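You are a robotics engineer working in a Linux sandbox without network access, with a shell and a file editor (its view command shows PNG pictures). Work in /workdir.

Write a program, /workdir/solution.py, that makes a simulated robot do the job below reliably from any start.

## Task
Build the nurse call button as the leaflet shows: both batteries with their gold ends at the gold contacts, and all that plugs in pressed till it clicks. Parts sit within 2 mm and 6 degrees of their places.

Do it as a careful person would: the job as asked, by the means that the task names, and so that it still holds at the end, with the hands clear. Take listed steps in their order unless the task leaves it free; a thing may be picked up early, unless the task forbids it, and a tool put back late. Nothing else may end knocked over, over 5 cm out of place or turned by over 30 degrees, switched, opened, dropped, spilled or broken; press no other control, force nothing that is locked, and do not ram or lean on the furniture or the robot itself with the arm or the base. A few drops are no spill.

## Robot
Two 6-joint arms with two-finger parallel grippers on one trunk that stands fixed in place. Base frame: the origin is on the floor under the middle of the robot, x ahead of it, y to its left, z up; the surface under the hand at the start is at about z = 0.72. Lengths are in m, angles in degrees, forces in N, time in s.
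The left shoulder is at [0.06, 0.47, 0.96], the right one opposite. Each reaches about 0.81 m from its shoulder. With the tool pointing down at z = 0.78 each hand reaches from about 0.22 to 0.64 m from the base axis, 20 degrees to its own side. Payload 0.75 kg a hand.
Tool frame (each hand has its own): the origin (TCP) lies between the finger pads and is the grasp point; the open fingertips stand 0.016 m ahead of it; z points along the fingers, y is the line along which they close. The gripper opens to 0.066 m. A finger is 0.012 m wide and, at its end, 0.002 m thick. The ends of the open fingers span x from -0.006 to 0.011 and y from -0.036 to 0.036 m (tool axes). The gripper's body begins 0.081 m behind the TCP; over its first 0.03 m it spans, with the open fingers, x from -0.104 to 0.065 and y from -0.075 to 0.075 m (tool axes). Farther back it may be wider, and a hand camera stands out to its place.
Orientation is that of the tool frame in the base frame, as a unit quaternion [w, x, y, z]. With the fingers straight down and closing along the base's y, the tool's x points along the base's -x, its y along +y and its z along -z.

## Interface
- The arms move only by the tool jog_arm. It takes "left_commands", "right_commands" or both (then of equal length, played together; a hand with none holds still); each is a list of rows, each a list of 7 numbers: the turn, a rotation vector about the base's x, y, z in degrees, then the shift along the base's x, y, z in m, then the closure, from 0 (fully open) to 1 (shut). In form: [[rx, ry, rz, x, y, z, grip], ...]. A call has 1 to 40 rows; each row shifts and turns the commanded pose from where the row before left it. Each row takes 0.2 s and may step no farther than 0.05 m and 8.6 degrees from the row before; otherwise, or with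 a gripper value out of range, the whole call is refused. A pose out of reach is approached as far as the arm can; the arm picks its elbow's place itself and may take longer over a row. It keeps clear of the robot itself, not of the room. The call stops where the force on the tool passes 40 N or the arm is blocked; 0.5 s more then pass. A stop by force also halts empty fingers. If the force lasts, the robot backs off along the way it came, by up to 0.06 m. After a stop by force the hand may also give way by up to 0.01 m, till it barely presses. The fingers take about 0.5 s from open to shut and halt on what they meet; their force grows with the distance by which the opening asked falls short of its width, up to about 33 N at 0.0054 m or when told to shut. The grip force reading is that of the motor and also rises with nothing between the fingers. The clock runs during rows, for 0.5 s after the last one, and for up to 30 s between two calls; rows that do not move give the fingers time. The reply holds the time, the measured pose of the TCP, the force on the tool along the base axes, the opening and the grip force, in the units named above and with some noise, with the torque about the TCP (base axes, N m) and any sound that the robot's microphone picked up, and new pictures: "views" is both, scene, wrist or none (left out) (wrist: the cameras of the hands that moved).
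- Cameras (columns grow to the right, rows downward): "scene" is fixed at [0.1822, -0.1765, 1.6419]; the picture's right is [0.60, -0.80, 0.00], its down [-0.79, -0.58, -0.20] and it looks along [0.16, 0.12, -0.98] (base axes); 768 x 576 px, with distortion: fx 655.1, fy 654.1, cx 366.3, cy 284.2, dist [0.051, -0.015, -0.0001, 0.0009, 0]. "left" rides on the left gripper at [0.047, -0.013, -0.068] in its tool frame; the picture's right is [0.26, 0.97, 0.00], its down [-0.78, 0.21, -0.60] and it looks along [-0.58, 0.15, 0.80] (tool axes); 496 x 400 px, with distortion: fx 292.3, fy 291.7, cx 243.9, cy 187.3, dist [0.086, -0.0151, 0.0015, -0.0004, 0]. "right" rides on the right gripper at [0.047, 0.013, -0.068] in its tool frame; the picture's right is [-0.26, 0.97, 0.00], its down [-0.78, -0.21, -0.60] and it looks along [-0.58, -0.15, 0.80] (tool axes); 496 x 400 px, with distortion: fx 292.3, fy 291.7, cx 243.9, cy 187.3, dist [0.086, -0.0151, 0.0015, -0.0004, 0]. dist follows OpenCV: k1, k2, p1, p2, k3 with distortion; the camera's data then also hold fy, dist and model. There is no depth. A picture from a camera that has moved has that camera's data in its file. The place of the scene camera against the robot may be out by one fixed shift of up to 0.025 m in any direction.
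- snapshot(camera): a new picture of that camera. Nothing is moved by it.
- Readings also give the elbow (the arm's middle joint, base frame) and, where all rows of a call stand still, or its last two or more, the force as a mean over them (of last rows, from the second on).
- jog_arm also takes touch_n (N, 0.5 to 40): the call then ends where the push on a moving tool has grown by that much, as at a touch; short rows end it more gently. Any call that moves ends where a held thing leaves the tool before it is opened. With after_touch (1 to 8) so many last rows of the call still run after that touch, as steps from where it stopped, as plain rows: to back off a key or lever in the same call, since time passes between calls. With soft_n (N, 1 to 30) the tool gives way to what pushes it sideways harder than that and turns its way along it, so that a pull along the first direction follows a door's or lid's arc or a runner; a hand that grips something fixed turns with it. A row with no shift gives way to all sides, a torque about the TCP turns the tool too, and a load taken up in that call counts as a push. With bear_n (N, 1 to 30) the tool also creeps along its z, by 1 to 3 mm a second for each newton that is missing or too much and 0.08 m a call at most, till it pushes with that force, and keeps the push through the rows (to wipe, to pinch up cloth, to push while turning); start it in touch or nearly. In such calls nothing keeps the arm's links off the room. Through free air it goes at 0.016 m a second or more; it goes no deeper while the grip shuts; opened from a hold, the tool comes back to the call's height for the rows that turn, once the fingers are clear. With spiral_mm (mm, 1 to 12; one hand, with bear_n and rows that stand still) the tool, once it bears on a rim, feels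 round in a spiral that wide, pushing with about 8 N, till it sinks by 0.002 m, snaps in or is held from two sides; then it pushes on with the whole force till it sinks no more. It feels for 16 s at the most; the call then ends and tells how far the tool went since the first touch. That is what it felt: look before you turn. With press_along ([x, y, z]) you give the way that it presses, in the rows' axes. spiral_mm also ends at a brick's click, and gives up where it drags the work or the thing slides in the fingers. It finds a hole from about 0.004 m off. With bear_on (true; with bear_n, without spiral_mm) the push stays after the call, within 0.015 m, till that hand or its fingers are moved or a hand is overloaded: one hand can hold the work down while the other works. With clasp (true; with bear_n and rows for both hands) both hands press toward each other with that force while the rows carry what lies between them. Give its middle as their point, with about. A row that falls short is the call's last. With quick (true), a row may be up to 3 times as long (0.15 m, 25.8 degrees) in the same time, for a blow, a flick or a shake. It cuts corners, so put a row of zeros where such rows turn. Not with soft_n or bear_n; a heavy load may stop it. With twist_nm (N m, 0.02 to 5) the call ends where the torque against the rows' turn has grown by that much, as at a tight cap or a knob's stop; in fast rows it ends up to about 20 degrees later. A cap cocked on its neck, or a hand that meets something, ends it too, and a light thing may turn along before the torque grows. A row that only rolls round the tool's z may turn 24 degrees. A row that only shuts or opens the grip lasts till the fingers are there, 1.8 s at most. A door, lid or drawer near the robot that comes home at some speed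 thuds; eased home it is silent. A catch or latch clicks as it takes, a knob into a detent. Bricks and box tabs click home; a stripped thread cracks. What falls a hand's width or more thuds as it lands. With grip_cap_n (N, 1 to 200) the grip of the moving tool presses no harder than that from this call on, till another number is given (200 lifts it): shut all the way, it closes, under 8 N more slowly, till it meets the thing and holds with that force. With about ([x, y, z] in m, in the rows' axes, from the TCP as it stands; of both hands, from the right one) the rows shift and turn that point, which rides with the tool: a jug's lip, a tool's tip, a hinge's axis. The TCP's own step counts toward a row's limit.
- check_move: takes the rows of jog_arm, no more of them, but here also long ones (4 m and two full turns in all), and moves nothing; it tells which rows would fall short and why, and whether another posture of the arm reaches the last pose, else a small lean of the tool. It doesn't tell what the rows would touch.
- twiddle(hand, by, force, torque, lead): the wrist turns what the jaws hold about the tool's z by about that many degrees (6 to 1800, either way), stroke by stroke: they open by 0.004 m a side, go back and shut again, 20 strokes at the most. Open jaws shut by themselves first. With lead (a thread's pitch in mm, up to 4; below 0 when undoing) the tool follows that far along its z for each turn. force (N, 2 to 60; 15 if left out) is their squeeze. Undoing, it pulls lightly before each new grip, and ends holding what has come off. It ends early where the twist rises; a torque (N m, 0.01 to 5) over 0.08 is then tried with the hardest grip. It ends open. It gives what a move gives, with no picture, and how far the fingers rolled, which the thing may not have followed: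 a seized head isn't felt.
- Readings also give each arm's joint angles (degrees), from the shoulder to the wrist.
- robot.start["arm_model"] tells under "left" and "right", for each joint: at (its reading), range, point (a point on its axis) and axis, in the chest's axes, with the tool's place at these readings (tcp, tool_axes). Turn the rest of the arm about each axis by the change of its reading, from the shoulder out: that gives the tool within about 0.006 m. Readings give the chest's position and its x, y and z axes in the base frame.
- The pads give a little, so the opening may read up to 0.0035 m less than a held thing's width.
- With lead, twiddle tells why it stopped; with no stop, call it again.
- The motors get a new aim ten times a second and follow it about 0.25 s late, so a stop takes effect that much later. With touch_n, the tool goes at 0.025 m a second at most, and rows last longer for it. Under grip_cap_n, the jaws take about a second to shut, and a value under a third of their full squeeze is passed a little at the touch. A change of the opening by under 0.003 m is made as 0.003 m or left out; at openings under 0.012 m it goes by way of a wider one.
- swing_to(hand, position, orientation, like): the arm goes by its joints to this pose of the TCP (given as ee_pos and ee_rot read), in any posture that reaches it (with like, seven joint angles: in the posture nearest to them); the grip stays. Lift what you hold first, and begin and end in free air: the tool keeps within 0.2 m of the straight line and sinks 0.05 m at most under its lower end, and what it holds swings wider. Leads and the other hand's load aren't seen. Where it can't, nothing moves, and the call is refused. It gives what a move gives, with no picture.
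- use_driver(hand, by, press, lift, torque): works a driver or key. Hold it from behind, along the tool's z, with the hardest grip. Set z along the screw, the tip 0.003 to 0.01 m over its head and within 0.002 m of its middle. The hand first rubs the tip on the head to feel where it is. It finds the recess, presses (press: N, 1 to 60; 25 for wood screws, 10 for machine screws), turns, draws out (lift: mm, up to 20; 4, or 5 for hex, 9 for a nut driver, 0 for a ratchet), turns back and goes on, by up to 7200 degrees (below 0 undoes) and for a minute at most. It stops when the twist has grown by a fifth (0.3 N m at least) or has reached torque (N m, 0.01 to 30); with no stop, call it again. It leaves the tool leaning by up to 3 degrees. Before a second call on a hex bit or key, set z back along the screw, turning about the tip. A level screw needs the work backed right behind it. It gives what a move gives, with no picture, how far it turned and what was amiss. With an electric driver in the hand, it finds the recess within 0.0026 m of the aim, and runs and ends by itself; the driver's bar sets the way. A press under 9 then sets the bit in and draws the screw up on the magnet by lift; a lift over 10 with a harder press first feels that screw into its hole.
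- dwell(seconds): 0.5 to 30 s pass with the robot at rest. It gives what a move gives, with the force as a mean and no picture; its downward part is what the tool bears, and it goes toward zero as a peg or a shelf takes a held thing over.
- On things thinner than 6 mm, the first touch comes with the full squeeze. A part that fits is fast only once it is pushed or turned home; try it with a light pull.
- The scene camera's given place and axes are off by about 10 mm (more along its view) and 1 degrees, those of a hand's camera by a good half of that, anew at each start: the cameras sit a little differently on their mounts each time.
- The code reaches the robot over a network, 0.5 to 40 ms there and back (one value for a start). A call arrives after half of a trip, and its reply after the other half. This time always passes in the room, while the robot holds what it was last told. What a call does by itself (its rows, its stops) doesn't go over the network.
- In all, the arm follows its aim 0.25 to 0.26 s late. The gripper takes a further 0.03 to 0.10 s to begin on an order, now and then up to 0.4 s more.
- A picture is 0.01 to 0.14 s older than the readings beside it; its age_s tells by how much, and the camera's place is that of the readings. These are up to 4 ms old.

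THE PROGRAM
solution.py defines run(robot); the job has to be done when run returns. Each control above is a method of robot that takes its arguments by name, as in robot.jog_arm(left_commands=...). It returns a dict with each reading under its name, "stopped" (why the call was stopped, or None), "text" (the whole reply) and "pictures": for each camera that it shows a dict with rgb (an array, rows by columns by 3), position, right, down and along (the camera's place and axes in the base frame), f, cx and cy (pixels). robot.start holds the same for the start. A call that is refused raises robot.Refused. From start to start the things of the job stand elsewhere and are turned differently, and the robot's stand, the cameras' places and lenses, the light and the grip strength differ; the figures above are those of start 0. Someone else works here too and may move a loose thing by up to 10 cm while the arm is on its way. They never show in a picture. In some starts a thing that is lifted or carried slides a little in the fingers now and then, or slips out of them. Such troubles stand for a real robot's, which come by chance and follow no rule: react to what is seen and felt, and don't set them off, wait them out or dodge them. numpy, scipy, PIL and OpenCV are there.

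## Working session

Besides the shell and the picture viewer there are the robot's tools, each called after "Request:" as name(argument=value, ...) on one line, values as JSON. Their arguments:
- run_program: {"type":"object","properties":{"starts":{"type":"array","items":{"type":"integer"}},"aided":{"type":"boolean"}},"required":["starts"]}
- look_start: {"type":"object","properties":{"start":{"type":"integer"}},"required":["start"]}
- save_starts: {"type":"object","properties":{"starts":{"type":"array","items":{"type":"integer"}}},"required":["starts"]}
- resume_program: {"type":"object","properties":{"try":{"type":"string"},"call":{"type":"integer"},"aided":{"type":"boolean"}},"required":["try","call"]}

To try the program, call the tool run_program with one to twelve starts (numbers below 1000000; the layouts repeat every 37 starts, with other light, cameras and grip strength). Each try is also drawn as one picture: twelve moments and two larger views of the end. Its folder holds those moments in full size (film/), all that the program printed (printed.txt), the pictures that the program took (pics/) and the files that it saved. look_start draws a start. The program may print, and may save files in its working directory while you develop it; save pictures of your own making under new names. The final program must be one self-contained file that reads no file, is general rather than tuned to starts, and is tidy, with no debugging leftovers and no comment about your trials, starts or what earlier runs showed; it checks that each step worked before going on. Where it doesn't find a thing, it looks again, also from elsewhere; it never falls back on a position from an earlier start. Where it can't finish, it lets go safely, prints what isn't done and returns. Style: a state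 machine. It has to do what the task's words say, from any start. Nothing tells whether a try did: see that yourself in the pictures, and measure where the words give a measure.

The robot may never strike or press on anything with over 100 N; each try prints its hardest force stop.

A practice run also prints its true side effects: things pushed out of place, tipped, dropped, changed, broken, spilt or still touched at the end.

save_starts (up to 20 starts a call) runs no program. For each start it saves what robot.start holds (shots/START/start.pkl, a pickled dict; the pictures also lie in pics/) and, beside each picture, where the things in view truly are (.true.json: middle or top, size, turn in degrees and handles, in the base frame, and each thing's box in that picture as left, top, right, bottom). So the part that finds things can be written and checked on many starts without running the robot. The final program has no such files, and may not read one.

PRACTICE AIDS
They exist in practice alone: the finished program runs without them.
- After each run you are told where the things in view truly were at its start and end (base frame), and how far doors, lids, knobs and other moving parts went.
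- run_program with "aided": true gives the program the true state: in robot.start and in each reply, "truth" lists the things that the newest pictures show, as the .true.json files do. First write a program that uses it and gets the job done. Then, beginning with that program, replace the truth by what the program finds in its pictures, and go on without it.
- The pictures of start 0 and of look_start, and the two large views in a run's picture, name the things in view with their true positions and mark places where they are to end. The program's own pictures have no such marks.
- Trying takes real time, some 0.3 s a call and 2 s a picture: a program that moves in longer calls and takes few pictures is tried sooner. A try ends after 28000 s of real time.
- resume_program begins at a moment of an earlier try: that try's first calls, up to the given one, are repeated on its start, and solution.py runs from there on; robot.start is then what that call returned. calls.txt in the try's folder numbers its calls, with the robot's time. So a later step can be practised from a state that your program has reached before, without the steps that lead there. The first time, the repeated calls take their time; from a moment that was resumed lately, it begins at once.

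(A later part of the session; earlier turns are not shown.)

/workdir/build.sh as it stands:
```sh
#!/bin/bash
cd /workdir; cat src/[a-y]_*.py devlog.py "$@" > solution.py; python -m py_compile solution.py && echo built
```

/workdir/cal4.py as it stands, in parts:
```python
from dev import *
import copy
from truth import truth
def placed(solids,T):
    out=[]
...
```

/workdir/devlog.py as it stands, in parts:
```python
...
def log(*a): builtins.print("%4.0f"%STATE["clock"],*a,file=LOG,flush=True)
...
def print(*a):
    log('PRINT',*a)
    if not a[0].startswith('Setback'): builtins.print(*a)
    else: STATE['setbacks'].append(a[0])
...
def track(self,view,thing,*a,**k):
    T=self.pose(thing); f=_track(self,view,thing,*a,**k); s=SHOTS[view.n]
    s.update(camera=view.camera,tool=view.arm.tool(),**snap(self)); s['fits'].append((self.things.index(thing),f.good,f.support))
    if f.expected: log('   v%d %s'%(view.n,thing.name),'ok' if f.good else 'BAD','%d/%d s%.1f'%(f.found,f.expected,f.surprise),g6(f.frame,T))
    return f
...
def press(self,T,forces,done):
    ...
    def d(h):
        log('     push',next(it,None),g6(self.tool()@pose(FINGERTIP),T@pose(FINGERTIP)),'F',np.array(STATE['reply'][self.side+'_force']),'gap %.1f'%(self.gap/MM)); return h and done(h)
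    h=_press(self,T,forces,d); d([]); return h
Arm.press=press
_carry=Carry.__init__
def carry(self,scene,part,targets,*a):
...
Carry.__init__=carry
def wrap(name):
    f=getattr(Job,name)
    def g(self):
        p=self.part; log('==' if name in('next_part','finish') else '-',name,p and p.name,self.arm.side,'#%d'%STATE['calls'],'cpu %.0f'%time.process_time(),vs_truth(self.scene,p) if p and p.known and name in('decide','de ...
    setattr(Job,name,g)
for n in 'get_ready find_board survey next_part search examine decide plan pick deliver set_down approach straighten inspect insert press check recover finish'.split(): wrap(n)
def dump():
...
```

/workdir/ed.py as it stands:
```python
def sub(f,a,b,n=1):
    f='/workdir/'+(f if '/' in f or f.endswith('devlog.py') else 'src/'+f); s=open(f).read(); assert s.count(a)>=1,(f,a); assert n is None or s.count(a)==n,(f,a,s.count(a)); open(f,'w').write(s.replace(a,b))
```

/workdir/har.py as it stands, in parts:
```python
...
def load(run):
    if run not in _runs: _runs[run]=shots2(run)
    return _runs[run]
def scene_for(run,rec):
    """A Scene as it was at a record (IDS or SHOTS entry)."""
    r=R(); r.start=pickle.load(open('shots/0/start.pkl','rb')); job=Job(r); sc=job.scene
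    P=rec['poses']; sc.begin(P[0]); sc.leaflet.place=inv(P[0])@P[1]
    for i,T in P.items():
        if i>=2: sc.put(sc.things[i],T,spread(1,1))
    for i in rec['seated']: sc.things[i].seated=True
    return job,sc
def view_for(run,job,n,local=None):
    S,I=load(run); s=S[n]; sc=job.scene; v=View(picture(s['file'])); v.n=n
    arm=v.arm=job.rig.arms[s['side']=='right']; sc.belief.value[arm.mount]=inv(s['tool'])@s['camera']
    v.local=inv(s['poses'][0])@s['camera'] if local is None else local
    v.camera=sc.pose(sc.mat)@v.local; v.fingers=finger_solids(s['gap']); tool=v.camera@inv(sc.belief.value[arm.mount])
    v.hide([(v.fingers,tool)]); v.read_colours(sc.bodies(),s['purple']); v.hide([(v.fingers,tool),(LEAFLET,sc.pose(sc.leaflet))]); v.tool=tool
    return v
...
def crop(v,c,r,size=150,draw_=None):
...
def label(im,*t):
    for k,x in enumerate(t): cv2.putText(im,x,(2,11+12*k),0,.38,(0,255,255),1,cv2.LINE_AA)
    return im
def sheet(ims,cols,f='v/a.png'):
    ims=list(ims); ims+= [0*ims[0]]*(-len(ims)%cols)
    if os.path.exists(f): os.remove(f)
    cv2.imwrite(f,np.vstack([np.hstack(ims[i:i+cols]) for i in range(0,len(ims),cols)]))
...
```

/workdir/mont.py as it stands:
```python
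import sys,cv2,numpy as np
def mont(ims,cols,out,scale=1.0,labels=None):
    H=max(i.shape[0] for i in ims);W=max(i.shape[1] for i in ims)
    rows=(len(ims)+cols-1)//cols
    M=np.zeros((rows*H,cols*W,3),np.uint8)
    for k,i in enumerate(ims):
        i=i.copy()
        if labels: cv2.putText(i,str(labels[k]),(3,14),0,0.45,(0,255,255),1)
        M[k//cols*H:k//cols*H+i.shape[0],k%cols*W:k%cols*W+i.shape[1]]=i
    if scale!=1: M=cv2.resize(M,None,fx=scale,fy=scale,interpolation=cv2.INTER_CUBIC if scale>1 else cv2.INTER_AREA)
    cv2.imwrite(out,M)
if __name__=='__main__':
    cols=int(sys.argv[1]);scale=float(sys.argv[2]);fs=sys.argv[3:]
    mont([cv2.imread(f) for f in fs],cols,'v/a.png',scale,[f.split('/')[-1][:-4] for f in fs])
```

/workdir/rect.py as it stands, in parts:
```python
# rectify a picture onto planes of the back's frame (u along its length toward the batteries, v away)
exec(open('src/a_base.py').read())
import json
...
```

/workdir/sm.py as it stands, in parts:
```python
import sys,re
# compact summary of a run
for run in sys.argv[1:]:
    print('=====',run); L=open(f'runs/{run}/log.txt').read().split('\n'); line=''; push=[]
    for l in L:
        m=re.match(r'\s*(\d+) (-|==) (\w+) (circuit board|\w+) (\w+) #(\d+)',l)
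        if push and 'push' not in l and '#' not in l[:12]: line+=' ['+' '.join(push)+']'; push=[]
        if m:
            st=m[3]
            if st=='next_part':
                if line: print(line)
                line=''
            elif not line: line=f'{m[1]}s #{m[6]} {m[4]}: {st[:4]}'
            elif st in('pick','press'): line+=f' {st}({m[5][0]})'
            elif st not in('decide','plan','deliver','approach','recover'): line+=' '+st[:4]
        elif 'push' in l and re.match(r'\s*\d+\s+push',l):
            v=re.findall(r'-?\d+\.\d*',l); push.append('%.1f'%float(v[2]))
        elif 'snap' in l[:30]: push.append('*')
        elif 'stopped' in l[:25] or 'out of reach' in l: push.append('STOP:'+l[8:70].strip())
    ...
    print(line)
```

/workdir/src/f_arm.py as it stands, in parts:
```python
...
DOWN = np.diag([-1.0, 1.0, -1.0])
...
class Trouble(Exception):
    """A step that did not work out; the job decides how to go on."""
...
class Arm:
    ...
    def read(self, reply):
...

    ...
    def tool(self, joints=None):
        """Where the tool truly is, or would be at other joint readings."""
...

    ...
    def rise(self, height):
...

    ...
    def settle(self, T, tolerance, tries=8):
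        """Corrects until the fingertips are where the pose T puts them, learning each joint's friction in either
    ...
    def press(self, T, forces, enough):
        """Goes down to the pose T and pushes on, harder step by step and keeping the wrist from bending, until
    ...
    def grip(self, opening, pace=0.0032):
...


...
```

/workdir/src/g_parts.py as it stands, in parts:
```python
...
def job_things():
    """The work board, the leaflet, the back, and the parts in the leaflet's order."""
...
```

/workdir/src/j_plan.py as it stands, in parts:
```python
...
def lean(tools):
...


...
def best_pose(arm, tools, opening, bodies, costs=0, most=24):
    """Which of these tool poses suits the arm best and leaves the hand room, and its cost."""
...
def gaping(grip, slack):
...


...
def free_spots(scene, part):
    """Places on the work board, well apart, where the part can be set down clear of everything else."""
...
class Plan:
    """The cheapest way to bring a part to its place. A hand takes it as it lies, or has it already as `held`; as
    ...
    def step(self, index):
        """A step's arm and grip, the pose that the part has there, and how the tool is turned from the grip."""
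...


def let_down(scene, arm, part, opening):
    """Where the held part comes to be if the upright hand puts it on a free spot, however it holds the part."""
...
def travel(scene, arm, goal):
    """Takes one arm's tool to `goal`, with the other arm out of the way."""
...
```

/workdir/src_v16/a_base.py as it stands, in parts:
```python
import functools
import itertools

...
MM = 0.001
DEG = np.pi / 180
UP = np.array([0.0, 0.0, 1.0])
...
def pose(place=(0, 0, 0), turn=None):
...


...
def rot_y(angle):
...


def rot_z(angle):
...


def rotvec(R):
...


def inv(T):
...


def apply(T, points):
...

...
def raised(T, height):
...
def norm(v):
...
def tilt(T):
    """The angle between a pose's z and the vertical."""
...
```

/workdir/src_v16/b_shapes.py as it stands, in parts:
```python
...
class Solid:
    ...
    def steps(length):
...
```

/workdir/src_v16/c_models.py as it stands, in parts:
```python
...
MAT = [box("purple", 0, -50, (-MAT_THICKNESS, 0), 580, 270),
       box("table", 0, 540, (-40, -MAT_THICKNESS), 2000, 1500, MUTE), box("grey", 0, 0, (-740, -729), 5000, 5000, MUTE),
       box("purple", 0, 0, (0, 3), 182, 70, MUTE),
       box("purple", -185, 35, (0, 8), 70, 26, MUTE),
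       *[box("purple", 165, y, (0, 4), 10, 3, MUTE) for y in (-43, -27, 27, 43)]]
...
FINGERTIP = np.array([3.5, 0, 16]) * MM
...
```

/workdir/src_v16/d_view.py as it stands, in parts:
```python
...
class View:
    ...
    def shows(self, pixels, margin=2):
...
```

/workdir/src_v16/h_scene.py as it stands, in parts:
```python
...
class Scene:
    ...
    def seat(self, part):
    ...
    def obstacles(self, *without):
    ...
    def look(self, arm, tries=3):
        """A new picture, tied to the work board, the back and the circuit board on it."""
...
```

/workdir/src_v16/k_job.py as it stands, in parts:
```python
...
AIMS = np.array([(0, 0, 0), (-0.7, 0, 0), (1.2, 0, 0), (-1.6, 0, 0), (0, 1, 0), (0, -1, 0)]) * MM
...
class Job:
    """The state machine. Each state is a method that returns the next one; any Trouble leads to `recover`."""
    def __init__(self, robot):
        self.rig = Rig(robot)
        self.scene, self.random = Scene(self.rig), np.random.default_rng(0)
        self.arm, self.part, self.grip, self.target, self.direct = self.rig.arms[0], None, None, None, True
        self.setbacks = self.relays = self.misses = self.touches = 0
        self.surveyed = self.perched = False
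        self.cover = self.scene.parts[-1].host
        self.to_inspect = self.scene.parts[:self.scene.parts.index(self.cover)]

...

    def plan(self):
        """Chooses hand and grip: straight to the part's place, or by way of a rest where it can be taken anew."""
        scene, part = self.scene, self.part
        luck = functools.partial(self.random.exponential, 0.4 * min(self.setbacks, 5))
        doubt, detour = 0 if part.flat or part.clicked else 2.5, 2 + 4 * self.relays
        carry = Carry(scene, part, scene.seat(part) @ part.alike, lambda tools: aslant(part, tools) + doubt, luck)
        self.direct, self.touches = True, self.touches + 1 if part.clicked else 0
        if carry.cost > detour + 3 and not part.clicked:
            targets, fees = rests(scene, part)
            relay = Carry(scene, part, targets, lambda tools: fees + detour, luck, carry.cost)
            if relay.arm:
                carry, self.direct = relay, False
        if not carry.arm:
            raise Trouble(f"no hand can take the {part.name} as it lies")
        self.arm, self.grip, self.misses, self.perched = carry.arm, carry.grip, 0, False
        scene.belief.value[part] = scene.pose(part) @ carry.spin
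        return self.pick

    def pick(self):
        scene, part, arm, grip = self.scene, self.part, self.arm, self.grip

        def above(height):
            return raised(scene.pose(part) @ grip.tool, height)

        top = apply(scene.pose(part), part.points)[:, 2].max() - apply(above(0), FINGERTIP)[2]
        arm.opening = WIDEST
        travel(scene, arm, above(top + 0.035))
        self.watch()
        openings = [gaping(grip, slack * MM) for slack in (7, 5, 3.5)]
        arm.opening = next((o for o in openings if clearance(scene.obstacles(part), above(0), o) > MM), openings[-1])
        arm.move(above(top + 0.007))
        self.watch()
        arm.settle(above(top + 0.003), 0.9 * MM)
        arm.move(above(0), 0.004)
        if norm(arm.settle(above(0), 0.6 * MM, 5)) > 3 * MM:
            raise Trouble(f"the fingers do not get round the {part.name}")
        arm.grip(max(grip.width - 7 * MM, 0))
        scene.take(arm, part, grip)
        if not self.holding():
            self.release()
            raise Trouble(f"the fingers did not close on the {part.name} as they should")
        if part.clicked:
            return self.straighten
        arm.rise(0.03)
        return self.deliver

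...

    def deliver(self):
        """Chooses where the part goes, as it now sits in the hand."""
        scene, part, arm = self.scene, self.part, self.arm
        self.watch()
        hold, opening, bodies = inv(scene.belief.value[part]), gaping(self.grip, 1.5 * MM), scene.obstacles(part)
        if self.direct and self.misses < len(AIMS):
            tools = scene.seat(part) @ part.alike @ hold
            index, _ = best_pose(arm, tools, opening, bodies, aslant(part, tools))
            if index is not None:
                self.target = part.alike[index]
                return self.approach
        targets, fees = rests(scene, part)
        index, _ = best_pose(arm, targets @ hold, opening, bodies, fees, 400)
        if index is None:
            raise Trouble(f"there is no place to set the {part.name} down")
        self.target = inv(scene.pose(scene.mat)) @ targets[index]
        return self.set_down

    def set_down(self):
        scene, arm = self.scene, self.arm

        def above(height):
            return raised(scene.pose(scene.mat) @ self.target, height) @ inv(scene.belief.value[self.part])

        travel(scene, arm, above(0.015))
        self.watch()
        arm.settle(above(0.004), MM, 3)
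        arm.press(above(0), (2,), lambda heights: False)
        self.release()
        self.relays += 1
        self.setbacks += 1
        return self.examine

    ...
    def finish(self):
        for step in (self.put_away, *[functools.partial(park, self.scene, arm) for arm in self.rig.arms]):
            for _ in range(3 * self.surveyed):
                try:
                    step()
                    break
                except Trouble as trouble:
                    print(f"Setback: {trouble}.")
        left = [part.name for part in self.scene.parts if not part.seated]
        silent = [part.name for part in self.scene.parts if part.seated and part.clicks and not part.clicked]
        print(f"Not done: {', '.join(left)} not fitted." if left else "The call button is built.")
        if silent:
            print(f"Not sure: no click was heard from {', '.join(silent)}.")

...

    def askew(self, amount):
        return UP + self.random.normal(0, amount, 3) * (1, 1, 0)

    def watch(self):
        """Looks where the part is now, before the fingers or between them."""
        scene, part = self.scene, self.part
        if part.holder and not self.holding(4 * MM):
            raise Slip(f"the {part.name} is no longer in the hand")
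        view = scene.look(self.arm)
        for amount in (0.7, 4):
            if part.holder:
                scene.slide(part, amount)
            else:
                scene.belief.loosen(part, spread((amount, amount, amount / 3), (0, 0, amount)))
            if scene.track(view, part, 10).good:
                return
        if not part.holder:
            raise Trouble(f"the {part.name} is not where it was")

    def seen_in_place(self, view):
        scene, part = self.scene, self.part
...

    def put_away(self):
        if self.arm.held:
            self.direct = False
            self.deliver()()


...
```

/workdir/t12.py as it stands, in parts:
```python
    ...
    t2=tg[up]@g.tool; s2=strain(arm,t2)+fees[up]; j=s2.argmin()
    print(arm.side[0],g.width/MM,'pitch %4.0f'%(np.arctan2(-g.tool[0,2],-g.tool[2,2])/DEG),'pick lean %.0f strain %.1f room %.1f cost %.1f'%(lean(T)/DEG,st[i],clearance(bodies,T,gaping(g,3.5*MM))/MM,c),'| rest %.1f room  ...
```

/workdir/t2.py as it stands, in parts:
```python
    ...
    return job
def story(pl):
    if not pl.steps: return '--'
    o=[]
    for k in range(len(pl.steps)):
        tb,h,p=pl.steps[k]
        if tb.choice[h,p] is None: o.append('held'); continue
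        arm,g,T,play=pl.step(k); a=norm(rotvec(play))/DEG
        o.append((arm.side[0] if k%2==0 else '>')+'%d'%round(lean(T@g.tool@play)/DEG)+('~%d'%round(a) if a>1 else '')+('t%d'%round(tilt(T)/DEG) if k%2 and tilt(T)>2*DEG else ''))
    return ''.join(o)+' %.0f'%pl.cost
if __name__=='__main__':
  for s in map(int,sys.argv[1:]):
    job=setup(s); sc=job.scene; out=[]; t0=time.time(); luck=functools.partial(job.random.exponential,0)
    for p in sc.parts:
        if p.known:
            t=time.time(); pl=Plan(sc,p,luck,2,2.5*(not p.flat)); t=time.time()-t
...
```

```bash
cd /workdir && cat ed.py build.sh && cat > e2.py <<'EOF'
from ed import sub
f='src/k_job.py'
s=open(f).read()
a=s.index('    def plan(self):'); b=s.index('    def pick(self):')
s=s[:a]+'''    def plan(self):
        """Chooses hand and grip: straight to the part's place, or by way of rests where it can be taken anew."""
        part = self.part
        self.doubt = 0 if part.flat or part.clicked else 2.5
        self.misses, self.perched, self.touches = 0, False, self.touches + 1 if part.clicked else 0
        plan = self.best_plan()
        if not plan.steps:
            raise Trouble(f"no hand can take the {part.name} as it lies")
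        self.arm, self.grip, self.scene.belief.value[part], self.roll = plan.step(0)
        return self.pick

'''+s[b:]
a=s.index('    def deliver(self):'); b=s.index('    def set_down(self):')
s=s[:a]+'''    def deliver(self):
        """Chooses where the part goes, as it now sits in the hand."""
        scene, part, hold = self.scene, self.part, copy.copy(self.grip)
        if not self.watch() or self.misses == len(AIMS):
            self.doubt = np.inf
        hold.tool = inv(scene.belief.value[part])
        plan = self.best_plan((self.arm, hold))
        if not plan.steps:
            return self.put_away
        *_, place, play = plan.step(1)
        if len(plan.steps) == 2:
            self.target = inv(scene.seat(part)) @ place
            return self.approach
        self.target = inv(scene.pose(scene.mat)) @ place @ hold.tool @ play @ inv(hold.tool)
        self.target[2, 3] -= apply(self.target, part.points)[:, 2].min()
        return self.set_down

    def put_away(self):
        """Chooses a place for the held part that needs no knowledge of how it sits in the hand."""
        scene = self.scene
        self.target = inv(scene.pose(scene.mat)) @ let_down(scene, self.arm, self.part, gaping(self.grip, 1.5 * MM))
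        return self.set_down

'''+s[b:]
s=s.replace('''    def put_away(self):
        if self.arm.held:
            self.direct = False
            self.deliver()()
''','''    def empty_hand(self):
        if self.arm.held:
            self.put_away()()
''').replace('for step in (self.put_away, ','for step in (self.empty_hand, ')
open(f,'w').write(s)
sub(f,'''        self.arm, self.part, self.grip, self.target, self.direct = self.rig.arms[0], None, None, None, True
        self.setbacks = self.relays = self.misses = self.touches = 0
''','''        self.arm, self.part, self.grip, self.roll, self.target = self.rig.arms[0], None, None, None, None
        self.setbacks = self.relays = self.misses = self.touches = self.doubt = 0
''')
sub(f,'raised(scene.pose(part) @ grip.tool, height)','raised(scene.pose(part) @ grip.tool @ self.roll, height)')
sub(f,'''    def askew(self, amount):''','''    def best_plan(self, held=None):
        luck = functools.partial(self.random.exponential, 0.4 * min(self.setbacks, 5))
        return Plan(self.scene, self.part, luck, 2 + 2 * self.relays, self.doubt, held)

    def askew(self, amount):''')
sub(f,'''        """Looks where the part is now, before the fingers or between them."""''','''        """Looks where the part is now, before the fingers or between them; returns whether that shows."""''')
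sub(f,'''            if scene.track(view, part, 10).good:
                return
        if not part.holder:
            raise Trouble(f"the {part.name} is not where it was")
''','''            if scene.track(view, part, 10).good:
                return True
        if not part.holder:
            raise Trouble(f"the {part.name} is not where it was")
        return False
''')
sub('src/a_base.py','import functools\n','import copy\nimport functools\n')
f='devlog.py'
s=open(f).read()
a=s.index('_carry=Carry'); b=s.index('def wrap(name)')
s=s[:a]+'''def story(pl):
    if not pl.steps: return '--'
    o=[]
    for k in range(len(pl.steps)):
        tb,h,p=pl.steps[k]
        if tb.choice[h,p] is None: o.append('held'); continue
        arm,g,T,play=pl.step(k); a=norm(rotvec(play))/DEG
        o.append((arm.side[0]+'w%.0f:'%(g.width/MM) if k%2==0 else '>')+'%d'%round(lean(T@g.tool@play)/DEG)+('~%d'%round(a) if a>1 else '')+('t%d'%round(tilt(T)/DEG) if k%2 and tilt(T)>2*DEG else '')+' '*(k%2))
    return ''.join(o)+'cost %.1f'%pl.cost
_plan=Plan.__init__
def plan_(self,*a):
    t=time.process_time(); _plan(self,*a); log('   plan',story(self),'%.1fs'%(time.process_time()-t))
Plan.__init__=plan_
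'''+s[b:]
s=s.replace('deliver set_down','deliver put_away set_down')
open(f,'w').write(s)
EOF
python e2.py && grep -h "BAD" runs/016_*/log.txt | awk '{print $3}' | sort | uniq -c; cat t23.py t24.py
```

```text
def sub(f,a,b,n=1):
    f='/workdir/'+(f if '/' in f or f.endswith('devlog.py') else 'src/'+f); s=open(f).read(); assert s.count(a)>=1,(f,a); assert n is None or s.count(a)==n,(f,a,s.count(a)); open(f,'w').write(s.replace(a,b))
#!/bin/bash
cd /workdir; cat src/[a-y]_*.py devlog.py "$@" > solution.py; python -m py_compile solution.py && echo built
     27 back
      4 battery
      1 buzzer
    158 circuit
      9 cover
     38 lamp
     16 radio
      3 switch
     16 work
from har import *
# crops of a part at its true place, over the views of a run that show it
name=sys.argv[1]; ims=[]
for run in sys.argv[2:]:
    S,I=load(run); got=[]
    for n,s in enumerate(S[:70]):
        if 0 not in s['poses'] or 'back' not in s['truth'] or name not in s['truth'] or not any(f[1] for f in s['fits']): continue
        job,sc=scene_for(run,s); c=true_place(s,sc,name)[0][0]
        if c[2]>0.733+.01: break
        d=apply(inv(s['camera']),c)
        if d[2]>0 and abs(d[0]/d[2])<.75 and abs(d[1]/d[2])<.6: got.append((norm(d),n,c))
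    for d,n,c in sorted(got,key=lambda g:g[0])[:6:2]+sorted(got,key=lambda g:g[0])[-1:]:
        job,sc=scene_for(run,S[n]); v=view_for(run,job,n); ims.append(label(crop(v,c,.035,190),f'{run[9:]} v{n} {d*1000:.0f}'))
sheet(ims,8)
from har import *
# merits of the ids near the true place, and of false ones that were accepted
name=sys.argv[1]
for run in sys.argv[2:]:
    S,I=load(run); o=[]; f=[]
    for k,r in enumerate(I):
        job=None
        if job_things()[r['part']].name!=name if k==0 and False else NM[r['part']]!=name if 'NM' in globals() else False: continue
        if 'NM' not in globals():
            NM=[t.name for t in job_things()]
            if NM[r['part']]!=name: continue
        if name not in r['truth'] or 'back' not in r['truth']: continue
        b=r['truth']['back'][0]; U=pose((*b['centre'][:2],.729),rot_z(b['yaw']*DEG)); t=r['truth'][name][0]; c=apply(r['poses'][2]@inv(U),t['centre'])
        if c[2]>r['poses'][0][2,3]+.003: continue
        if norm((c-r['spot'])[:2])<.015:
            o.append('%d(%s):%s'%(k,','.join(str(v[0]) for v in r['views']),'-' if r['merit'] is None else '%.2f/t%d'%(r['merit'],tilt(r['pose'])/DEG)))
        elif r['merit'] and r['merit']>.5: f.append('%d:%.2f'%(k,r['merit']))
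    print(run,'TRUE',*o[:14],'\n    FALSE',*f[:20])
```

```bash
cd /workdir && python sm.py 016_start25 016_start20 016_start32 | cut -c1-900
```

```text
===== 016_start25
0s #0 None: get_ find surv
57s #19 circuit board: exam pick(l) inse [6.7 3.6 -0.1] chec
124s #56 buzzer: exam pick(l) inse [0.5 -1.1 -2.8 -3.9 * -6.5 -5.4] chec
200s #96 lamp: exam pick(l) inse [2.7 1.1 -0.9 -3.4 * -6.1 -6.1] chec
260s #131 radio: exam pick(r) <<fingers do not get round radio.>>
307s #150 radio: exam pick(r) <<fingers do not get round radio.>>
342s #169 radio: exam pick(l) <<fingers do not get round radio.>>
389s #190 radio: exam pick(r) set_ [1.9 2.1] exam pick(l) set_ [0.7 0.7] exam pick(l) <<radio is not where it was.>>
568s #268 radio: exam <<radio is not where it was.>>
575s #271 radio: sear exam pick(l) set_ [-0.1 -0.1] exam pick(r) set_ [0.2 0.5] exam pick(l) set_ [0.8 0.8] exam pick(l) set_ [0.9 1.2] exam pick(r) set_ [0.9 0.8] exam pick(l) <<there is no place to set radio down.>> <<there is no place to set radio down.>> <<there is no place to set radio down.>> <<there is no place to set radio down.>> <<there is no place to set radio down.>> fini <<there is no place to set radio down.>> <<there is no place to set radio down.>> <<there is no place to set radio down.>> <<Not done: radio, switch, battery, battery, c>>  957 calls 452 pics 117 real 1354 cpu 181 setbacks 13
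===== 016_start20
0s #0 None: get_ find surv
60s #19 circuit board: exam pick(l) set_ [8.0 8.2] exam pick(r) inse [6.6 7.0 6.9] inse [0.1 -0.1 -0.2] chec
261s #104 buzzer: sear exam pick(r) inse [0.7 -1.0 -3.0 * -6.4 -6.1] chec
323s #144 lamp: sear <<lamp is nowhere to be seen.>>
386s #162 lamp: sear exam <<lamp is not where it was.>>
425s #172 lamp: sear exam pick(l) <<fingers do not get round lamp.>>
472s #193 lamp: exam pick(l) set_ [-1.4 -1.5] exam pick(r) inse [0.3 -1.5 -3.7 * -6.6 -6.2] chec
591s #261 radio: exam pick(l) set_ [0.3 0.2] exam pick(r) inse [1.3 -0.3 -2.3 * -5.8 -5.6] chec
723s #330 switch: exam pick(r) inse [2.0 0.9 -0.7 * -4.4 -4.2] chec
771s #360 battery: exam pick(r) inse [1.1 -0.4 * -3.7 -3.6] chec
817s #396 battery: exam pick(r) inse [0.3 -1.5 -3.3 -6.4 -7.5 -7.8 -9.3 -13.6 * -16.6] chec
876s #440 circuit board: insp
880s #442 buzzer: insp
882s #444 lamp: insp
884s #446 radio: insp
886s #448 switch: insp
889s #450 battery: insp exam
912s #462 battery: insp
916s #464 cover: exam pick(r) inse [6.1 6.0 6.0 5.9 6.2] inse [5.8 5.8 5.7 5.5 5.9] inse [6.5 6.6 6.3 6.0 6.5] inse [5.3 5.2 4.5 4.3 4.1 4.0 3.0 2.9 3.4] inse [6.2 6.2 6.1 5.9 6.3] inse [4.5 4.5 4.4 4.3 4.7] <<cover does not go in.>> set_ [0.4 -2.0] exam pick(r) inse [0.0 -2.8 -3.1 -3.3 -3.8 * -4.7 -4.2] chec
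1108s #605 lens: exam pick(r) inse [0.8 0.7 0.6 0.5 1.0] inse [0.6 0.4 0.3 -0.2 -4.0] inse [1.9 -0.3 -3.9 -4.3 -4.4 -3.7] chec press(r) [2.1 1.9 1.5 * 0.5 1.0] chec
1215s #685 key: exam pick(r) inse [0.5 -0.2 -1.1 -1.6 * -6.1 -5.9] chec
1276s #726 None: fini <<The call button is built.>> 1282 calls 727 pics 164 real 1932 cpu 249 setbacks 4
===== 016_start32
0s #0 None: get_ find surv
55s #19 circuit board: exam pick(l) <<fingers do not get round circuit board.>>
110s #40 circuit board: exam pick(l) inse [2.3 2.3 2.5] inse [4.9 4.5 4.5] chec pick(l) inse [5.7 0.6 -0.6] chec
229s #133 buzzer: exam pick(l) inse [2.8 1.8 1.5 -1.4 * -4.5 -4.1] chec
286s #169 lamp: exam pick(l) inse [2.1 0.7 -1.3 * -4.9 -4.1] chec
331s #200 radio: exam pick(l) set_ [2.0 2.0] exam pick(l) <<fingers do not get round radio.>>
440s #250 radio: exam pick(l) set_ [0.5 0.0] exam pick(l) set_ [-0.1 0.1] exam pick(l) set_ [-0.1 -0.2] exam pick(l) set_ [1.1 1.2] exam pick(r) inse [2.7 2.1 2.1 1.8 1.3 1.2] inse [2.8 1.9 1.6 1.5 1.7 1.6] inse [2.8 2.8 2.8 2.7 2.8] inse [3.1 3.0 2.9 2.9 3.1] inse [3.8 2.5 2.1 2.1 2.1 2.0] inse [3.8 3.5 3.5 3.5 3.4] <<radio does not go in.>> set_ [1.3 1.2] exam pick(r) inse [3.4 1.8 -0.6 * -3.8 -3.7] chec
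917s #529 switch: sear exam pick(l) set_ [0.7 0.6] exam pick(l) set_ [1.6 1.5] exam pick(l) set_ [0.0 0.1] exam pick(l) set_ [0.4 -6.1] exam pick(l) set_ [0.6 0.6] exam pick(l) set_ [1.0 1.1] exam pick(l) set_ [0.4 0.7] exam pick(l) set_ [0.3 0.3] exam pick(l) <<fingers do not get round switch.>>
1252s #745 switch: exam pick(l) set_ [1.1 1.4] exam pick(l) set_ [0.3 0.5] exam pick(l) set_ [0.4 0.6] exam pick(l) set_ [0.8 0.9] exam pick(l) set_ [0.7 0.5] exam pick(l) set_ [0.5 0.4] exam pick(l) set_ [0.3 0.3] exam pick(l) set_ [1.6 1.7] exam pick(l) set_ [-0.1 -0.1] exam pick(l) set_ [0.7 0.6] exam pick(l) <<fingers do not get round switch.>> fini <<Not done: switch, battery, battery, cover, l>> 1691 calls 1036 pics 210 real 2116 cpu 196 setbacks 5
```

```bash
cd /workdir && grep -B9 "do not get round" runs/016_start25/log.txt | cut -c1-190 | head -40; python tl.py 016_start25 radio | cut -c1-500; grep -B5 "do not get round" runs/016_start20/log.txt runs/016_start32/log.txt -h | cut -c1-170;  python tl.py 016_start20 lamp | cut -c1-300
```

```text
 295    v37 back ok 157/166 s2.4 [-0.3  0.2  1.1] [ 0.  -0.  -0.3]
 295    v37 circuit board ok 69/113 s3.9 [-0.5 -0.6 -0.5] [ 0.4 -0.8  0.1]
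 295    v37 radio ok 47/50 s1.0 [ 0.7  0.1 -0.9] [0.2 0.2 0.5]
 297    v38 work board ok 50/50 s1.1 [-0.3 -0.2  0.7] [0.1 0.  0. ]
 297    v38 back ok 50/50 s1.6 [0.3 0.1 0.6] [ 0.1 -0.  -0.1]
 297    v38 circuit board ok 27/52 s5.5 [-0.4 -0.7 -1.2] [ 0.3 -0.2 -0.1]
 297    v38 radio ok 59/64 s0.8 [ 0.3  0.1 -0.5] [ 0.3  0.1 -0.1]
 298    settle [ 1.2  1.7 -4.7] -> [ 0.1 -0.2 -1.1] [-0.3  0.  -0. ] 1
 304    settle [ 0.8  0.9 -5.3] -> [ 0.1 -0.4 -4.8] [ 0.1  0.  -0.1] 5
 304 PRINT Setback: the fingers do not get round the radio.
--
 321 - pick radio right #156 cpu 67   
 330    v42 work board ok 123/143 s1.5 [-0.4 -0.3  0.5] [-0.2  0.1 -0. ]
 330    v42 back ok 140/144 s1.6 [0.4 0.2 0.8] [ 0.  -0.1 -0. ]
 330    v42 circuit board ok 75/116 s1.9 [-0.2 -0.3 -0. ] [ 0.3 -0.4 -0. ]
 330    v42 radio ok 51/54 s0.7 [ 0.3  0.6 -0.4] [ 0.5 -0.1  0.3]
 332    v43 circuit board ok 17/17 s1.0 [-0.2 -0.4 -0.5] [-0.   0.1 -0. ]
 332    v43 radio ok 93/115 s1.0 [0.  0.2 0.1] [-0.1  0.7 -0. ]
 334    settle [0.1 2.  2.6] -> [-0.2  0.1  0. ] [ 0.1 -0.3 -0. ] 2
 340    settle [-1.7 -2.7 -4.7] -> [-1.8 -2.4 -4.8] [-0.5  0.4  0.1] 5
 340 PRINT Setback: the fingers do not get round the radio.
--
 375    v47 back ok 154/161 s1.1 [ 0.6 -0.1  0.3] [ 0.1  0.  -0.1]
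 375    v47 circuit board ok 73/110 s0.8 [-0.1 -0.2  0.1] [ 0.1 -0.1 -0. ]
 375    v47 radio ok 60/71 s2.0 [ 0.9 -0.7  0.1] [ 0.2 -0.6 -0.9]
 377    v48 work board ok 73/82 s1.5 [-0.5  0.9 -0.2] [-0.1  0.2  0. ]
 377    v48 back ok 52/53 s1.0 [-0.1  0.4  0.2] [ 0.  -0.   0.1]
 377    v48 circuit board ok 59/107 s1.2 [-0.2 -0.1 -0.1] [ 0.1 -0.1 -0. ]
 377    v48 radio ok 72/84 s1.2 [ 0.  -0.  -0.1] [-0.1  0.4 -0.7]
 380    settle [ 0.8  1.1 -5. ] -> [ 0.1 -0.6 -0.7] [-0.3 -0.  -0.1] 3
 386    settle [ 0.4 -1.1 -4.4] -> [-0.   0.2 -4.1] [-0.1  0.   0. ] 5
 386 PRINT Setback: the fingers do not get round the radio.
radio: v2#8 -85 -195 -3 t90 y-44 | v49#193 -85 -195 -3 t90 y-20 | v54#215 -86 -197 26 t89 y169 | v55#217 -122 -120 18 t89 y-119 | v56#227 -124 -121 6 t90 y141 | v61#248 -122 -120 38 t90 y-54 | v62#250 -124 -122 15 t90 y-67 | v63#260 -122 -123 6 t90 y-179 | v64#262 -183 -69 6 t90 y-130 | v74#298 -184 -69 35 t90 y137 | v75#300 -126 -124 21 t94 y-175 | v76#311 -124 -122 6 t90 y-179 | v81#327 -126 -117 42 t90 y136 | v82#329 -122 -120 21 t91 y117 | v83#337 -122 -120 6 t90 y135 | v88#356 -122 -120 37 
 460    v53 lamp ok 53/61 s1.7 [1.9 0.7 1.8] [ 0.5  1.7 -0.1]
 462    v54 work board ok 47/48 s0.6 [ 0.6 -0.1  0.3] [ 0. -0.  0.]
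 462    v54 lamp ok 62/63 s0.5 [ 0.1  0.3 -0.1] [ 0.1 -0.3 -0. ]
 464    settle [ 0.7 -3.2  2.7] -> [-0.6  0.4  0.4] [0.  0.1 0.3] 2
 469    settle [-0.3 -0.3 -5. ] -> [-0.5  0.3 -4.9] [ 0.   0.1 -0. ] 5
 469 PRINT Setback: the fingers do not get round the lamp.
--
  97    v11 back ok 23/23 s0.2 [-0.   0.1 -0.1] [ 0. -0. -0.]
  97    v11 circuit board ok 278/348 s1.0 [-0.4 -0.6  0. ] [ 0.1 -0.5  0. ]
  98    v12 circuit board ok 214/260 s0.7 [-0.1 -0.3  0.3] [ 0.1 -0.  -0.1]
 102    settle [ 2.  -1.5 -0.4] -> [0.2 0.8 0.6] [ 0.3 -0.1 -0.1] 3
 107    settle [-1.1  0.  -2.4] -> [-1.9  1.2 -2. ] [ 0.3  0.4 -0.1] 5
 107 PRINT Setback: the fingers do not get round the circuit board.
--
 427    v57 back ok 29/29 s1.5 [ 0.4 -0.   0.3] [ 0.1 -0.  -0.2]
 427    v57 circuit board ok 66/71 s0.4 [-0.1 -0.   0. ] [-0.   0.1 -0. ]
 427    v57 radio ok 92/101 s1.2 [-0.4 -0.5 -0.3] [-0.3  0.1 -0.1]
 431    settle [-1.  -1.4 -4.6] -> [ 0.   0.4 -2.2] [0.  0.2 0.4] 4
 437    settle [ 0.1  0.6 -1. ] -> [-2.6  1.5 -4.9] [0.4 0.4 0. ] 5
 437 PRINT Setback: the fingers do not get round the radio.
--
1236    v156 back ok 31/31 s1.0 [ 0.1 -0.1  0.2] [ 0.1 -0.  -0.1]
1236    v156 circuit board ok 31/44 s1.1 [0.1 0.2 0.1] [ 0.1  0.  -0. ]
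1236    v156 switch ok 84/88 s0.5 [ 0.2  0.1 -0.2] [0.1 0.1 0.2]
1243    settle [-0.2 -0.4 -6.5] -> [ 0.5 -0.4  0.2] [-0.  -0.2 -0.1] 8
1249    settle [-0.3  0.6  0.9] -> [ 2.5 -3.   2.3] [-0.7 -0.5 -0.1] 5
1249 PRINT Setback: the fingers do not get round the switch.
--
1671    v209 back ok 46/46 s1.3 [ 0.1 -0.4  0.4] [-0.  -0.1 -0. ]
1671    v209 circuit board ok 62/91 s0.6 [-0.   0.  -0.1] [-0.  0.  0.]
1671    v209 switch ok 85/85 s0.7 [-0.   0.   0.2] [0.1 0.2 0.2]
1678    settle [-1.6  1.4 -8.5] -> [ 3.4 -2.9  3.9] [-0.6 -0.6  0.1] 8
1684    settle [ 2.1 -1.3  2.5] -> [ 2.1 -1.7  3.6] [-0.2 -0.3  0.1] 5
1684 PRINT Setback: the fingers do not get round the switch.
lamp: v2#8 -270 -193 -2 t0 y-86 | v25#100 -270 -194 -2 t0 y-86 | v36#144 -270 -193 -2 t0 y-86 | v55#195 -271 -193 -2 t0 y-86 | v60#214 -270 -193 30 t0 y-87 | v61#216 -126 -121 14 t1 y-146 | v62#227 -122 -119 7 t0 y-146 | v65#240 -122 -119 36 t0 y-145 | v66#242 -63 1 56 t1 y-41 | v67#244 -65 2 36 t1 
```

```bash
cd /workdir && cat dev.py && cat > t25.py <<'EOF'
from har import *
# where the fingertips were against the mat edge at a view just before a descent
def show(run,n,part):
    S,I=load(run); s=S[n]; M=inv(s['poses'][0]); T=M@s['tool']; i=[t.name for t in job_things()].index(part); P=M@s['poses'][i]
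    print(run,n,'gap %.1f'%(s['gap']/MM),'lean %.0f'%(lean(T)/DEG),'tool x',T[:3,0].round(2),'y',T[:3,1].round(2),'part',(apply(P,job_things()[i].centre)/MM).round(1))
    for side in(-1,1):
        print('   ',[(apply(T,np.array([x,side*(s['gap']/MM/2+y),16])*MM)/MM).round(1).tolist() for x in(-1.5,8.45) for y in (1.5,)])
    job,sc=scene_for(run,s); v=view_for(run,job,n)
    return label(crop(v,apply(s['poses'][i],job_things()[i].centre),.04,380,([(MAT[:1],s['poses'][0])][0],[])),f'{run} {n}')
ims=[show('016_start25',38,'radio'),show('016_start25',43,'radio'),show('016_start25',48,'radio'),show('016_start20',54,'lamp')]
sheet(ims,4)
EOF
python t25.py; grep -A3 " v53 lamp\| v58 lamp" runs/016_start20/log.txt | cut -c1-150
```

```text
import glob,json,pickle,sys,time,os
for f in sorted(glob.glob('/workdir/src/[a-y]_*.py')): exec(compile(open(f).read(),f,'exec'))
from mont import mont
import kin
np.set_printoptions(precision=2,suppress=True,linewidth=170)
def draw(view,targets,others,s=1,box_=None,allpts=False):
    im=view.rgb[...,::-1]; im=(255*(im/max(np.percentile(im,99.7),1)).clip(0,1)**.7).astype(np.uint8)
    x0,y0,x1,y1=box_ or (0,0,view.width,view.height)
    im=cv2.resize(im[y0:y1,x0:x1],None,fx=s,fy=s,interpolation=cv2.INTER_CUBIC)
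    def put(p,c):
        for q in p:
            q=(q-(x0,y0)+.5)*s-.5; cv2.circle(im,(int(q[0]*16),int(q[1]*16)),12 if s>1.5 else 8,c,-1,cv2.LINE_AA,4)
    if allpts:
        for solids,T in targets:
            for so in solids:
                p,_=outline(so,apply(inv(T),view.camera[:3,3]),allpts*MM); put(view.project(apply(T@so.frame,p*so.half)),(0,255,255))
        return im
    e=Edges(view,targets,others,3)
    if len(e.points):
        p=e.pixels; o,g=e.search(view,2); ok=(abs(o)<1.2)&(g>.15)
        put(p[ok],(0,255,0)); put(p[~ok],(0,0,255))
    return im

info=lambda a,b: np.linalg.inv(spread(a,b))
def around(view,T,w):
    u,v=np.clip(view.project(T[:3,3]).astype(int),w,(view.width-w,view.height-w)); return (u-w,v-w,u+w,v+w)
np.set_printoptions(threshold=200)
def picture(f):
    p=json.load(open(f+'.json')); p['rgb']=cv2.imread(f+'.png')[...,::-1]; return p
def shots(run):
    S=pickle.load(open(f'/workdir/runs/{run}/shots.pkl','rb')); F=sorted([f[:-4] for f in glob.glob(f'/workdir/runs/{run}/pics/*.png') if '/000_' not in f],key=lambda f:int(f.split('/')[-1].split('_')[0])); k=0
    for s in S:
        if s['call']==0: s['file']=f"/workdir/runs/{run}/pics/000_{s['side']}"
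        else: s['file']=F[k]; k+=1
    return S
def shot(s):
    v=View(picture(s['file'])); v.camera=s['camera']; v.fingers=(finger_solids(s['gap']),s['tool']); v.hide([v.fingers]); return v
def gam(v,box_=None,s=1): return draw(v,[],[],s,box_,allpts=1)
def rectify(v,U,x0,x1,y0,y1,s,z=0):
    X,Y=np.meshgrid(np.arange(x0,x1,1/s),np.arange(y1,y0,-1/s)); P=apply(U,np.stack([X,Y,0*X+z],-1)*MM); px=v.project(P)
    im=v.sample(px)*(v.shows(px,0)&((P-v.camera[:3,3])@v.camera[:3,2]>0))[...,None]; im=(255*(im[...,::-1]/np.percentile(v.rgb,99.5)).clip(0,1)**.7).astype(np.uint8).copy()
    st=50 if s<3 else 10
    for x in range(int(np.ceil(x0/st))*st,x1,st): cv2.line(im,(int((x-x0)*s),0),(int((x-x0)*s),6),(0,255,255)); cv2.putText(im,str(x),(int((x-x0)*s)-12,17),0,.35,(0,255,255))
    for y in range(int(np.ceil(y0/st))*st,y1,st): cv2.line(im,(0,int((y1-y)*s)),(6,int((y1-y)*s)),(0,255,255)); cv2.putText(im,str(y),(8,int((y1-y)*s)+4),0,.35,(0,255,255))
    return im
016_start25 38 gap 27.0 lean 3 tool x [-0.39 -0.92 -0.03] y [-0.92  0.39 -0.05] part [ -85.4 -197.2   -1.4]
    [[-69.2, -200.5, 13.8], [-73.1, -209.7, 13.5]]
    [[-96.8, -188.8, 12.5], [-100.7, -197.9, 12.1]]
016_start25 43 gap 27.0 lean 2 tool x [-0.38 -0.93 -0.03] y [-0.93  0.38 -0.01] part [ -84.9 -197.    -1.8]
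    [[-67.7, -199.4, 5.1], [-71.5, -208.7, 4.8]]
    [[-95.5, -188.1, 5.0], [-99.3, -197.3, 4.6]]
016_start25 48 gap 26.9 lean 9 tool x [-0.35 -0.93 -0.15] y [-0.93  0.36 -0.03] part [ -84.4 -197.1   -2. ]
    [[-68.3, -198.9, 13.4], [-71.8, -208.1, 12.0]]
    [[-96.3, -188.3, 12.6], [-99.7, -197.5, 11.2]]
016_start20 54 gap 19.9 lean 2 tool x [ 0.18 -0.98  0.03] y [-0.98 -0.18  0.01] part [-270.8 -193.8   -2.5]
    [[-263.6, -187.6, 4.6], [-261.7, -197.3, 4.9]]
    [[-286.1, -191.8, 4.7], [-284.3, -201.5, 5.0]]
 460    v53 lamp ok 53/61 s1.7 [1.9 0.7 1.8] [ 0.5  1.7 -0.1]
 462    v54 work board ok 47/48 s0.6 [ 0.6 -0.1  0.3] [ 0. -0.  0.]
 462    v54 lamp ok 62/63 s0.5 [ 0.1  0.3 -0.1] [ 0.1 -0.3 -0. ]
 464    settle [ 0.7 -3.2  2.7] -> [-0.6  0.4  0.4] [0.  0.1 0.3] 2
--
 499    v58 lamp ok 52/59 s1.3 [1.9 0.9 1. ] [ 0.3  0.3 -0. ]
 500    v59 work board ok 68/70 s0.8 [ 0.1 -0.4 -0.2] [-0.   0.1 -0.1]
 500    v59 lamp ok 66/73 s0.6 [ 0.2 -0.1 -0.2] [-0.3  0.5  0.1]
 505    settle [ 0.5 -3.1  2. ] -> [-0.  -1.4 -0.6] [-0.4 -0.3 -0.2] 5
```

View /workdir/v/a.png

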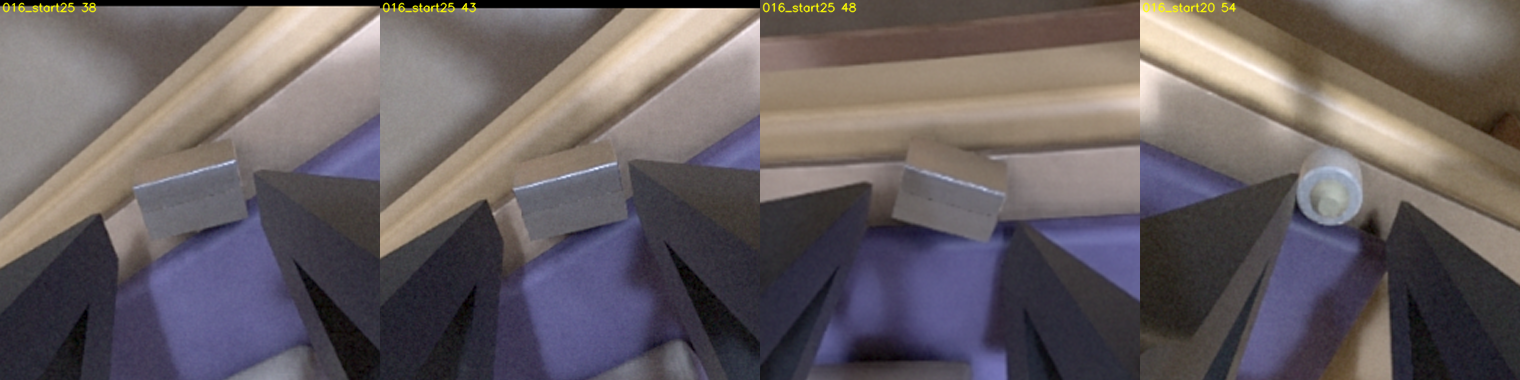

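```bash
cd /workdir && cat > probe5.py <<'EOF'

def run(robot):
    job=Job(robot); s=job.get_ready
    while s.__name__!='next_part': s=s()
    sc=job.scene; part=sc.parts[1]
    for arm in job.rig.arms:
        spots=np.array(free_spots(sc,sc.parts[-1])); out=[]
        for pitch in (0,-45,-30,-15,15,30,45,0):
            tools=np.array([pose(p+UP*.012,rot_z(y*DEG)@rot_y(pitch*DEG)@DOWN)@pose(-FINGERTIP) for p in spots for y in range(0,360,30)])
            i,c=best_pose(arm,tools,.02,sc.obstacles(),most=200)
            if i is None: out.append('%d none'%pitch); continue
            try:
                T=tools[i]; arm.opening=.02; travel(sc,arm,raised(T,.02)); sc.look(arm); arm.settle(T,MM); sc.look(arm)
                arm.press(raised(T,-.012),(3,3,4,4,4,4,4,4),lambda h:len(h)>2 and h[-2]-h[-1]<.2*MM)
                sc.look(arm); M=inv(sc.pose(sc.mat))@arm.tool()
                out.append('%d: xz %.2f h %.1f'%(pitch,M[2,0],apply(M,FINGERTIP)[2]/MM)); arm.rise(.03)
            except Trouble as t: out.append(str(t))
        builtins.print(arm.side,' | '.join(out))
EOF
./build.sh probe5.py
```

```text
built
```

Request:
run_program(starts=[4,10], aided=true)

```text
start 4: the program crashed; ended at 673 s after 421 calls; force stops 0; side effects: none; picture: runs/027_start4/film.png
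truly, at the start (base frame, m): circuit board middle [0.495, 0.2, 0.741], turned -90.0 degrees; signal lamp middle [0.373, 0.269, 0.736], turned 82.0 degrees; round buzzer middle [0.364, 0.168, 0.735], turned -177.0 degrees; push switch middle [0.424, 0.124, 0.736], turned -95.0 degrees; radio module middle [0.277, 0.226, 0.735], turned -119.0 degrees; battery cell middle [0.358, -0.173, 0.736], turned -7.0 degrees; battery cell middle [0.515, -0.238, 0.736], turned -42.0 degrees; call unit cover middle [0.32, 0.029, 0.742], turned 94.0 degrees; round call key middle [0.285, -0.147, 0.737], turned -105.0 degrees; lamp lens middle [0.34, -0.109, 0.737], turned 4.0 degrees; purple work board middle [0.41, 0.015, 0.728], turned -90.0 degrees; call unit back middle [0.46, 0.015, 0.739], turned -90.0 degrees; call button leaflet middle [0.645, 0.015, 0.853], turned -90.0 degrees
truly, at the end (base frame, m): circuit board middle [0.459, 0.044, 0.743], turned -90.0 degrees; push switch middle [0.459, 0.027, 0.748], turned -91.0 degrees; radio module middle [0.454, 0.004, 0.747], turned -89.0 degrees; call unit cover middle [0.459, 0.014, 0.748], turned -90.0 degrees; round call key middle [0.459, 0.026, 0.764], turned 15.0 degrees; lamp lens middle [0.459, 0.078, 0.764], turned 109.0 degrees
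The call button is built.
Traceback (most recent call last):
  File "solution.py", line 2115, in run
    while s.__name__!='next_part': s=s()
          ^^^^^^^^^^
AttributeError: 'NoneType' object has no attribute '__name__'. Did you mean: '__ne__'?

start 10: the program crashed; ended at 207 s after 104 calls; force stops 0; side effects: none; picture: runs/027_start10/film.png
truly, at the start (base frame, m): circuit board middle [0.495, 0.1, 0.741], turned -90.0 degrees; signal lamp middle [0.306, 0.164, 0.736], turned -109.0 degrees; round buzzer middle [0.404, -0.13, 0.735], turned -53.0 degrees; push switch middle [0.378, 0.08, 0.736], turned -15.0 degrees; radio module middle [0.29, 0.11, 0.735], turned -166.0 degrees; battery cell middle [0.412, -0.301, 0.736], turned -83.0 degrees; battery cell middle [0.276, -0.361, 0.736], turned 167.0 degrees; call unit cover middle [0.306, -0.109, 0.742], turned 104.0 degrees; round call key middle [0.466, -0.232, 0.737], turned -44.0 degrees; lamp lens middle [0.514, -0.308, 0.737], turned 49.0 degrees; purple work board middle [0.41, -0.085, 0.728], turned -90.0 degrees; call unit back middle [0.46, -0.085, 0.739], turned -90.0 degrees; call button leaflet middle [0.652, -0.112, 0.853], turned -90.0 degrees
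truly, at the end (base frame, m): circuit board middle [0.459, -0.056, 0.743], turned -90.0 degrees; signal lamp middle [0.306, 0.164, 0.736], turned -109.0 degrees; round buzzer middle [0.449, -0.045, 0.75], turned -108.0 degrees; push switch middle [0.378, 0.08, 0.736], turned -15.0 degrees; radio module middle [0.29, 0.11, 0.735], turned -166.0 degrees; battery cell middle [0.412, -0.301, 0.736], turned -83.0 degrees; battery cell middle [0.276, -0.361, 0.736], turned 167.0 degrees; call unit cover middle [0.306, -0.109, 0.742], turned 104.0 degrees; round call key middle [0.466, -0.232, 0.737], turned -44.0 degrees; call unit back middle [0.459, -0.085, 0.739], turned -90.0 degrees; purple work board middle [0.41, -0.085, 0.728], turned -90.0 degrees; call button leaflet middle [0.652, -0.112, 0.853], turned -90.0 degrees
Traceback (most recent call last):
  File "solution.py", line 2115, in run
    while s.__name__!='next_part': s=s()
                                     ~^^
  File "solution.py", line 2103, in g
    p=self.part; log('==' if name in('next_part','finish') else '-',name,p and p.name,self.arm.side,'#%d'%STATE['calls'],'cpu %.0f'%time.process_time(),vs_truth(self.scene,p) if p and p.known and name in('decide','deliver') else '',np.array(self.offset())/(MM,MM,DEG,DEG) if name=='decide' else '',g6(self.scene.belief.value[p]@self.grip.tool@pose(FINGERTIP),pose(FINGERTIP)) if p and p.holder else ''); return f(self)
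                                                                                                                                                                                                                                                                                                                                                                                                                           ~^^^^^^
  File "solution.py", line 1890, in press
    raise Trouble(f"the {part.name} stands too high to be pushed home")
<run_path>.Trouble: the buzzer stands too high to be pushed home
```

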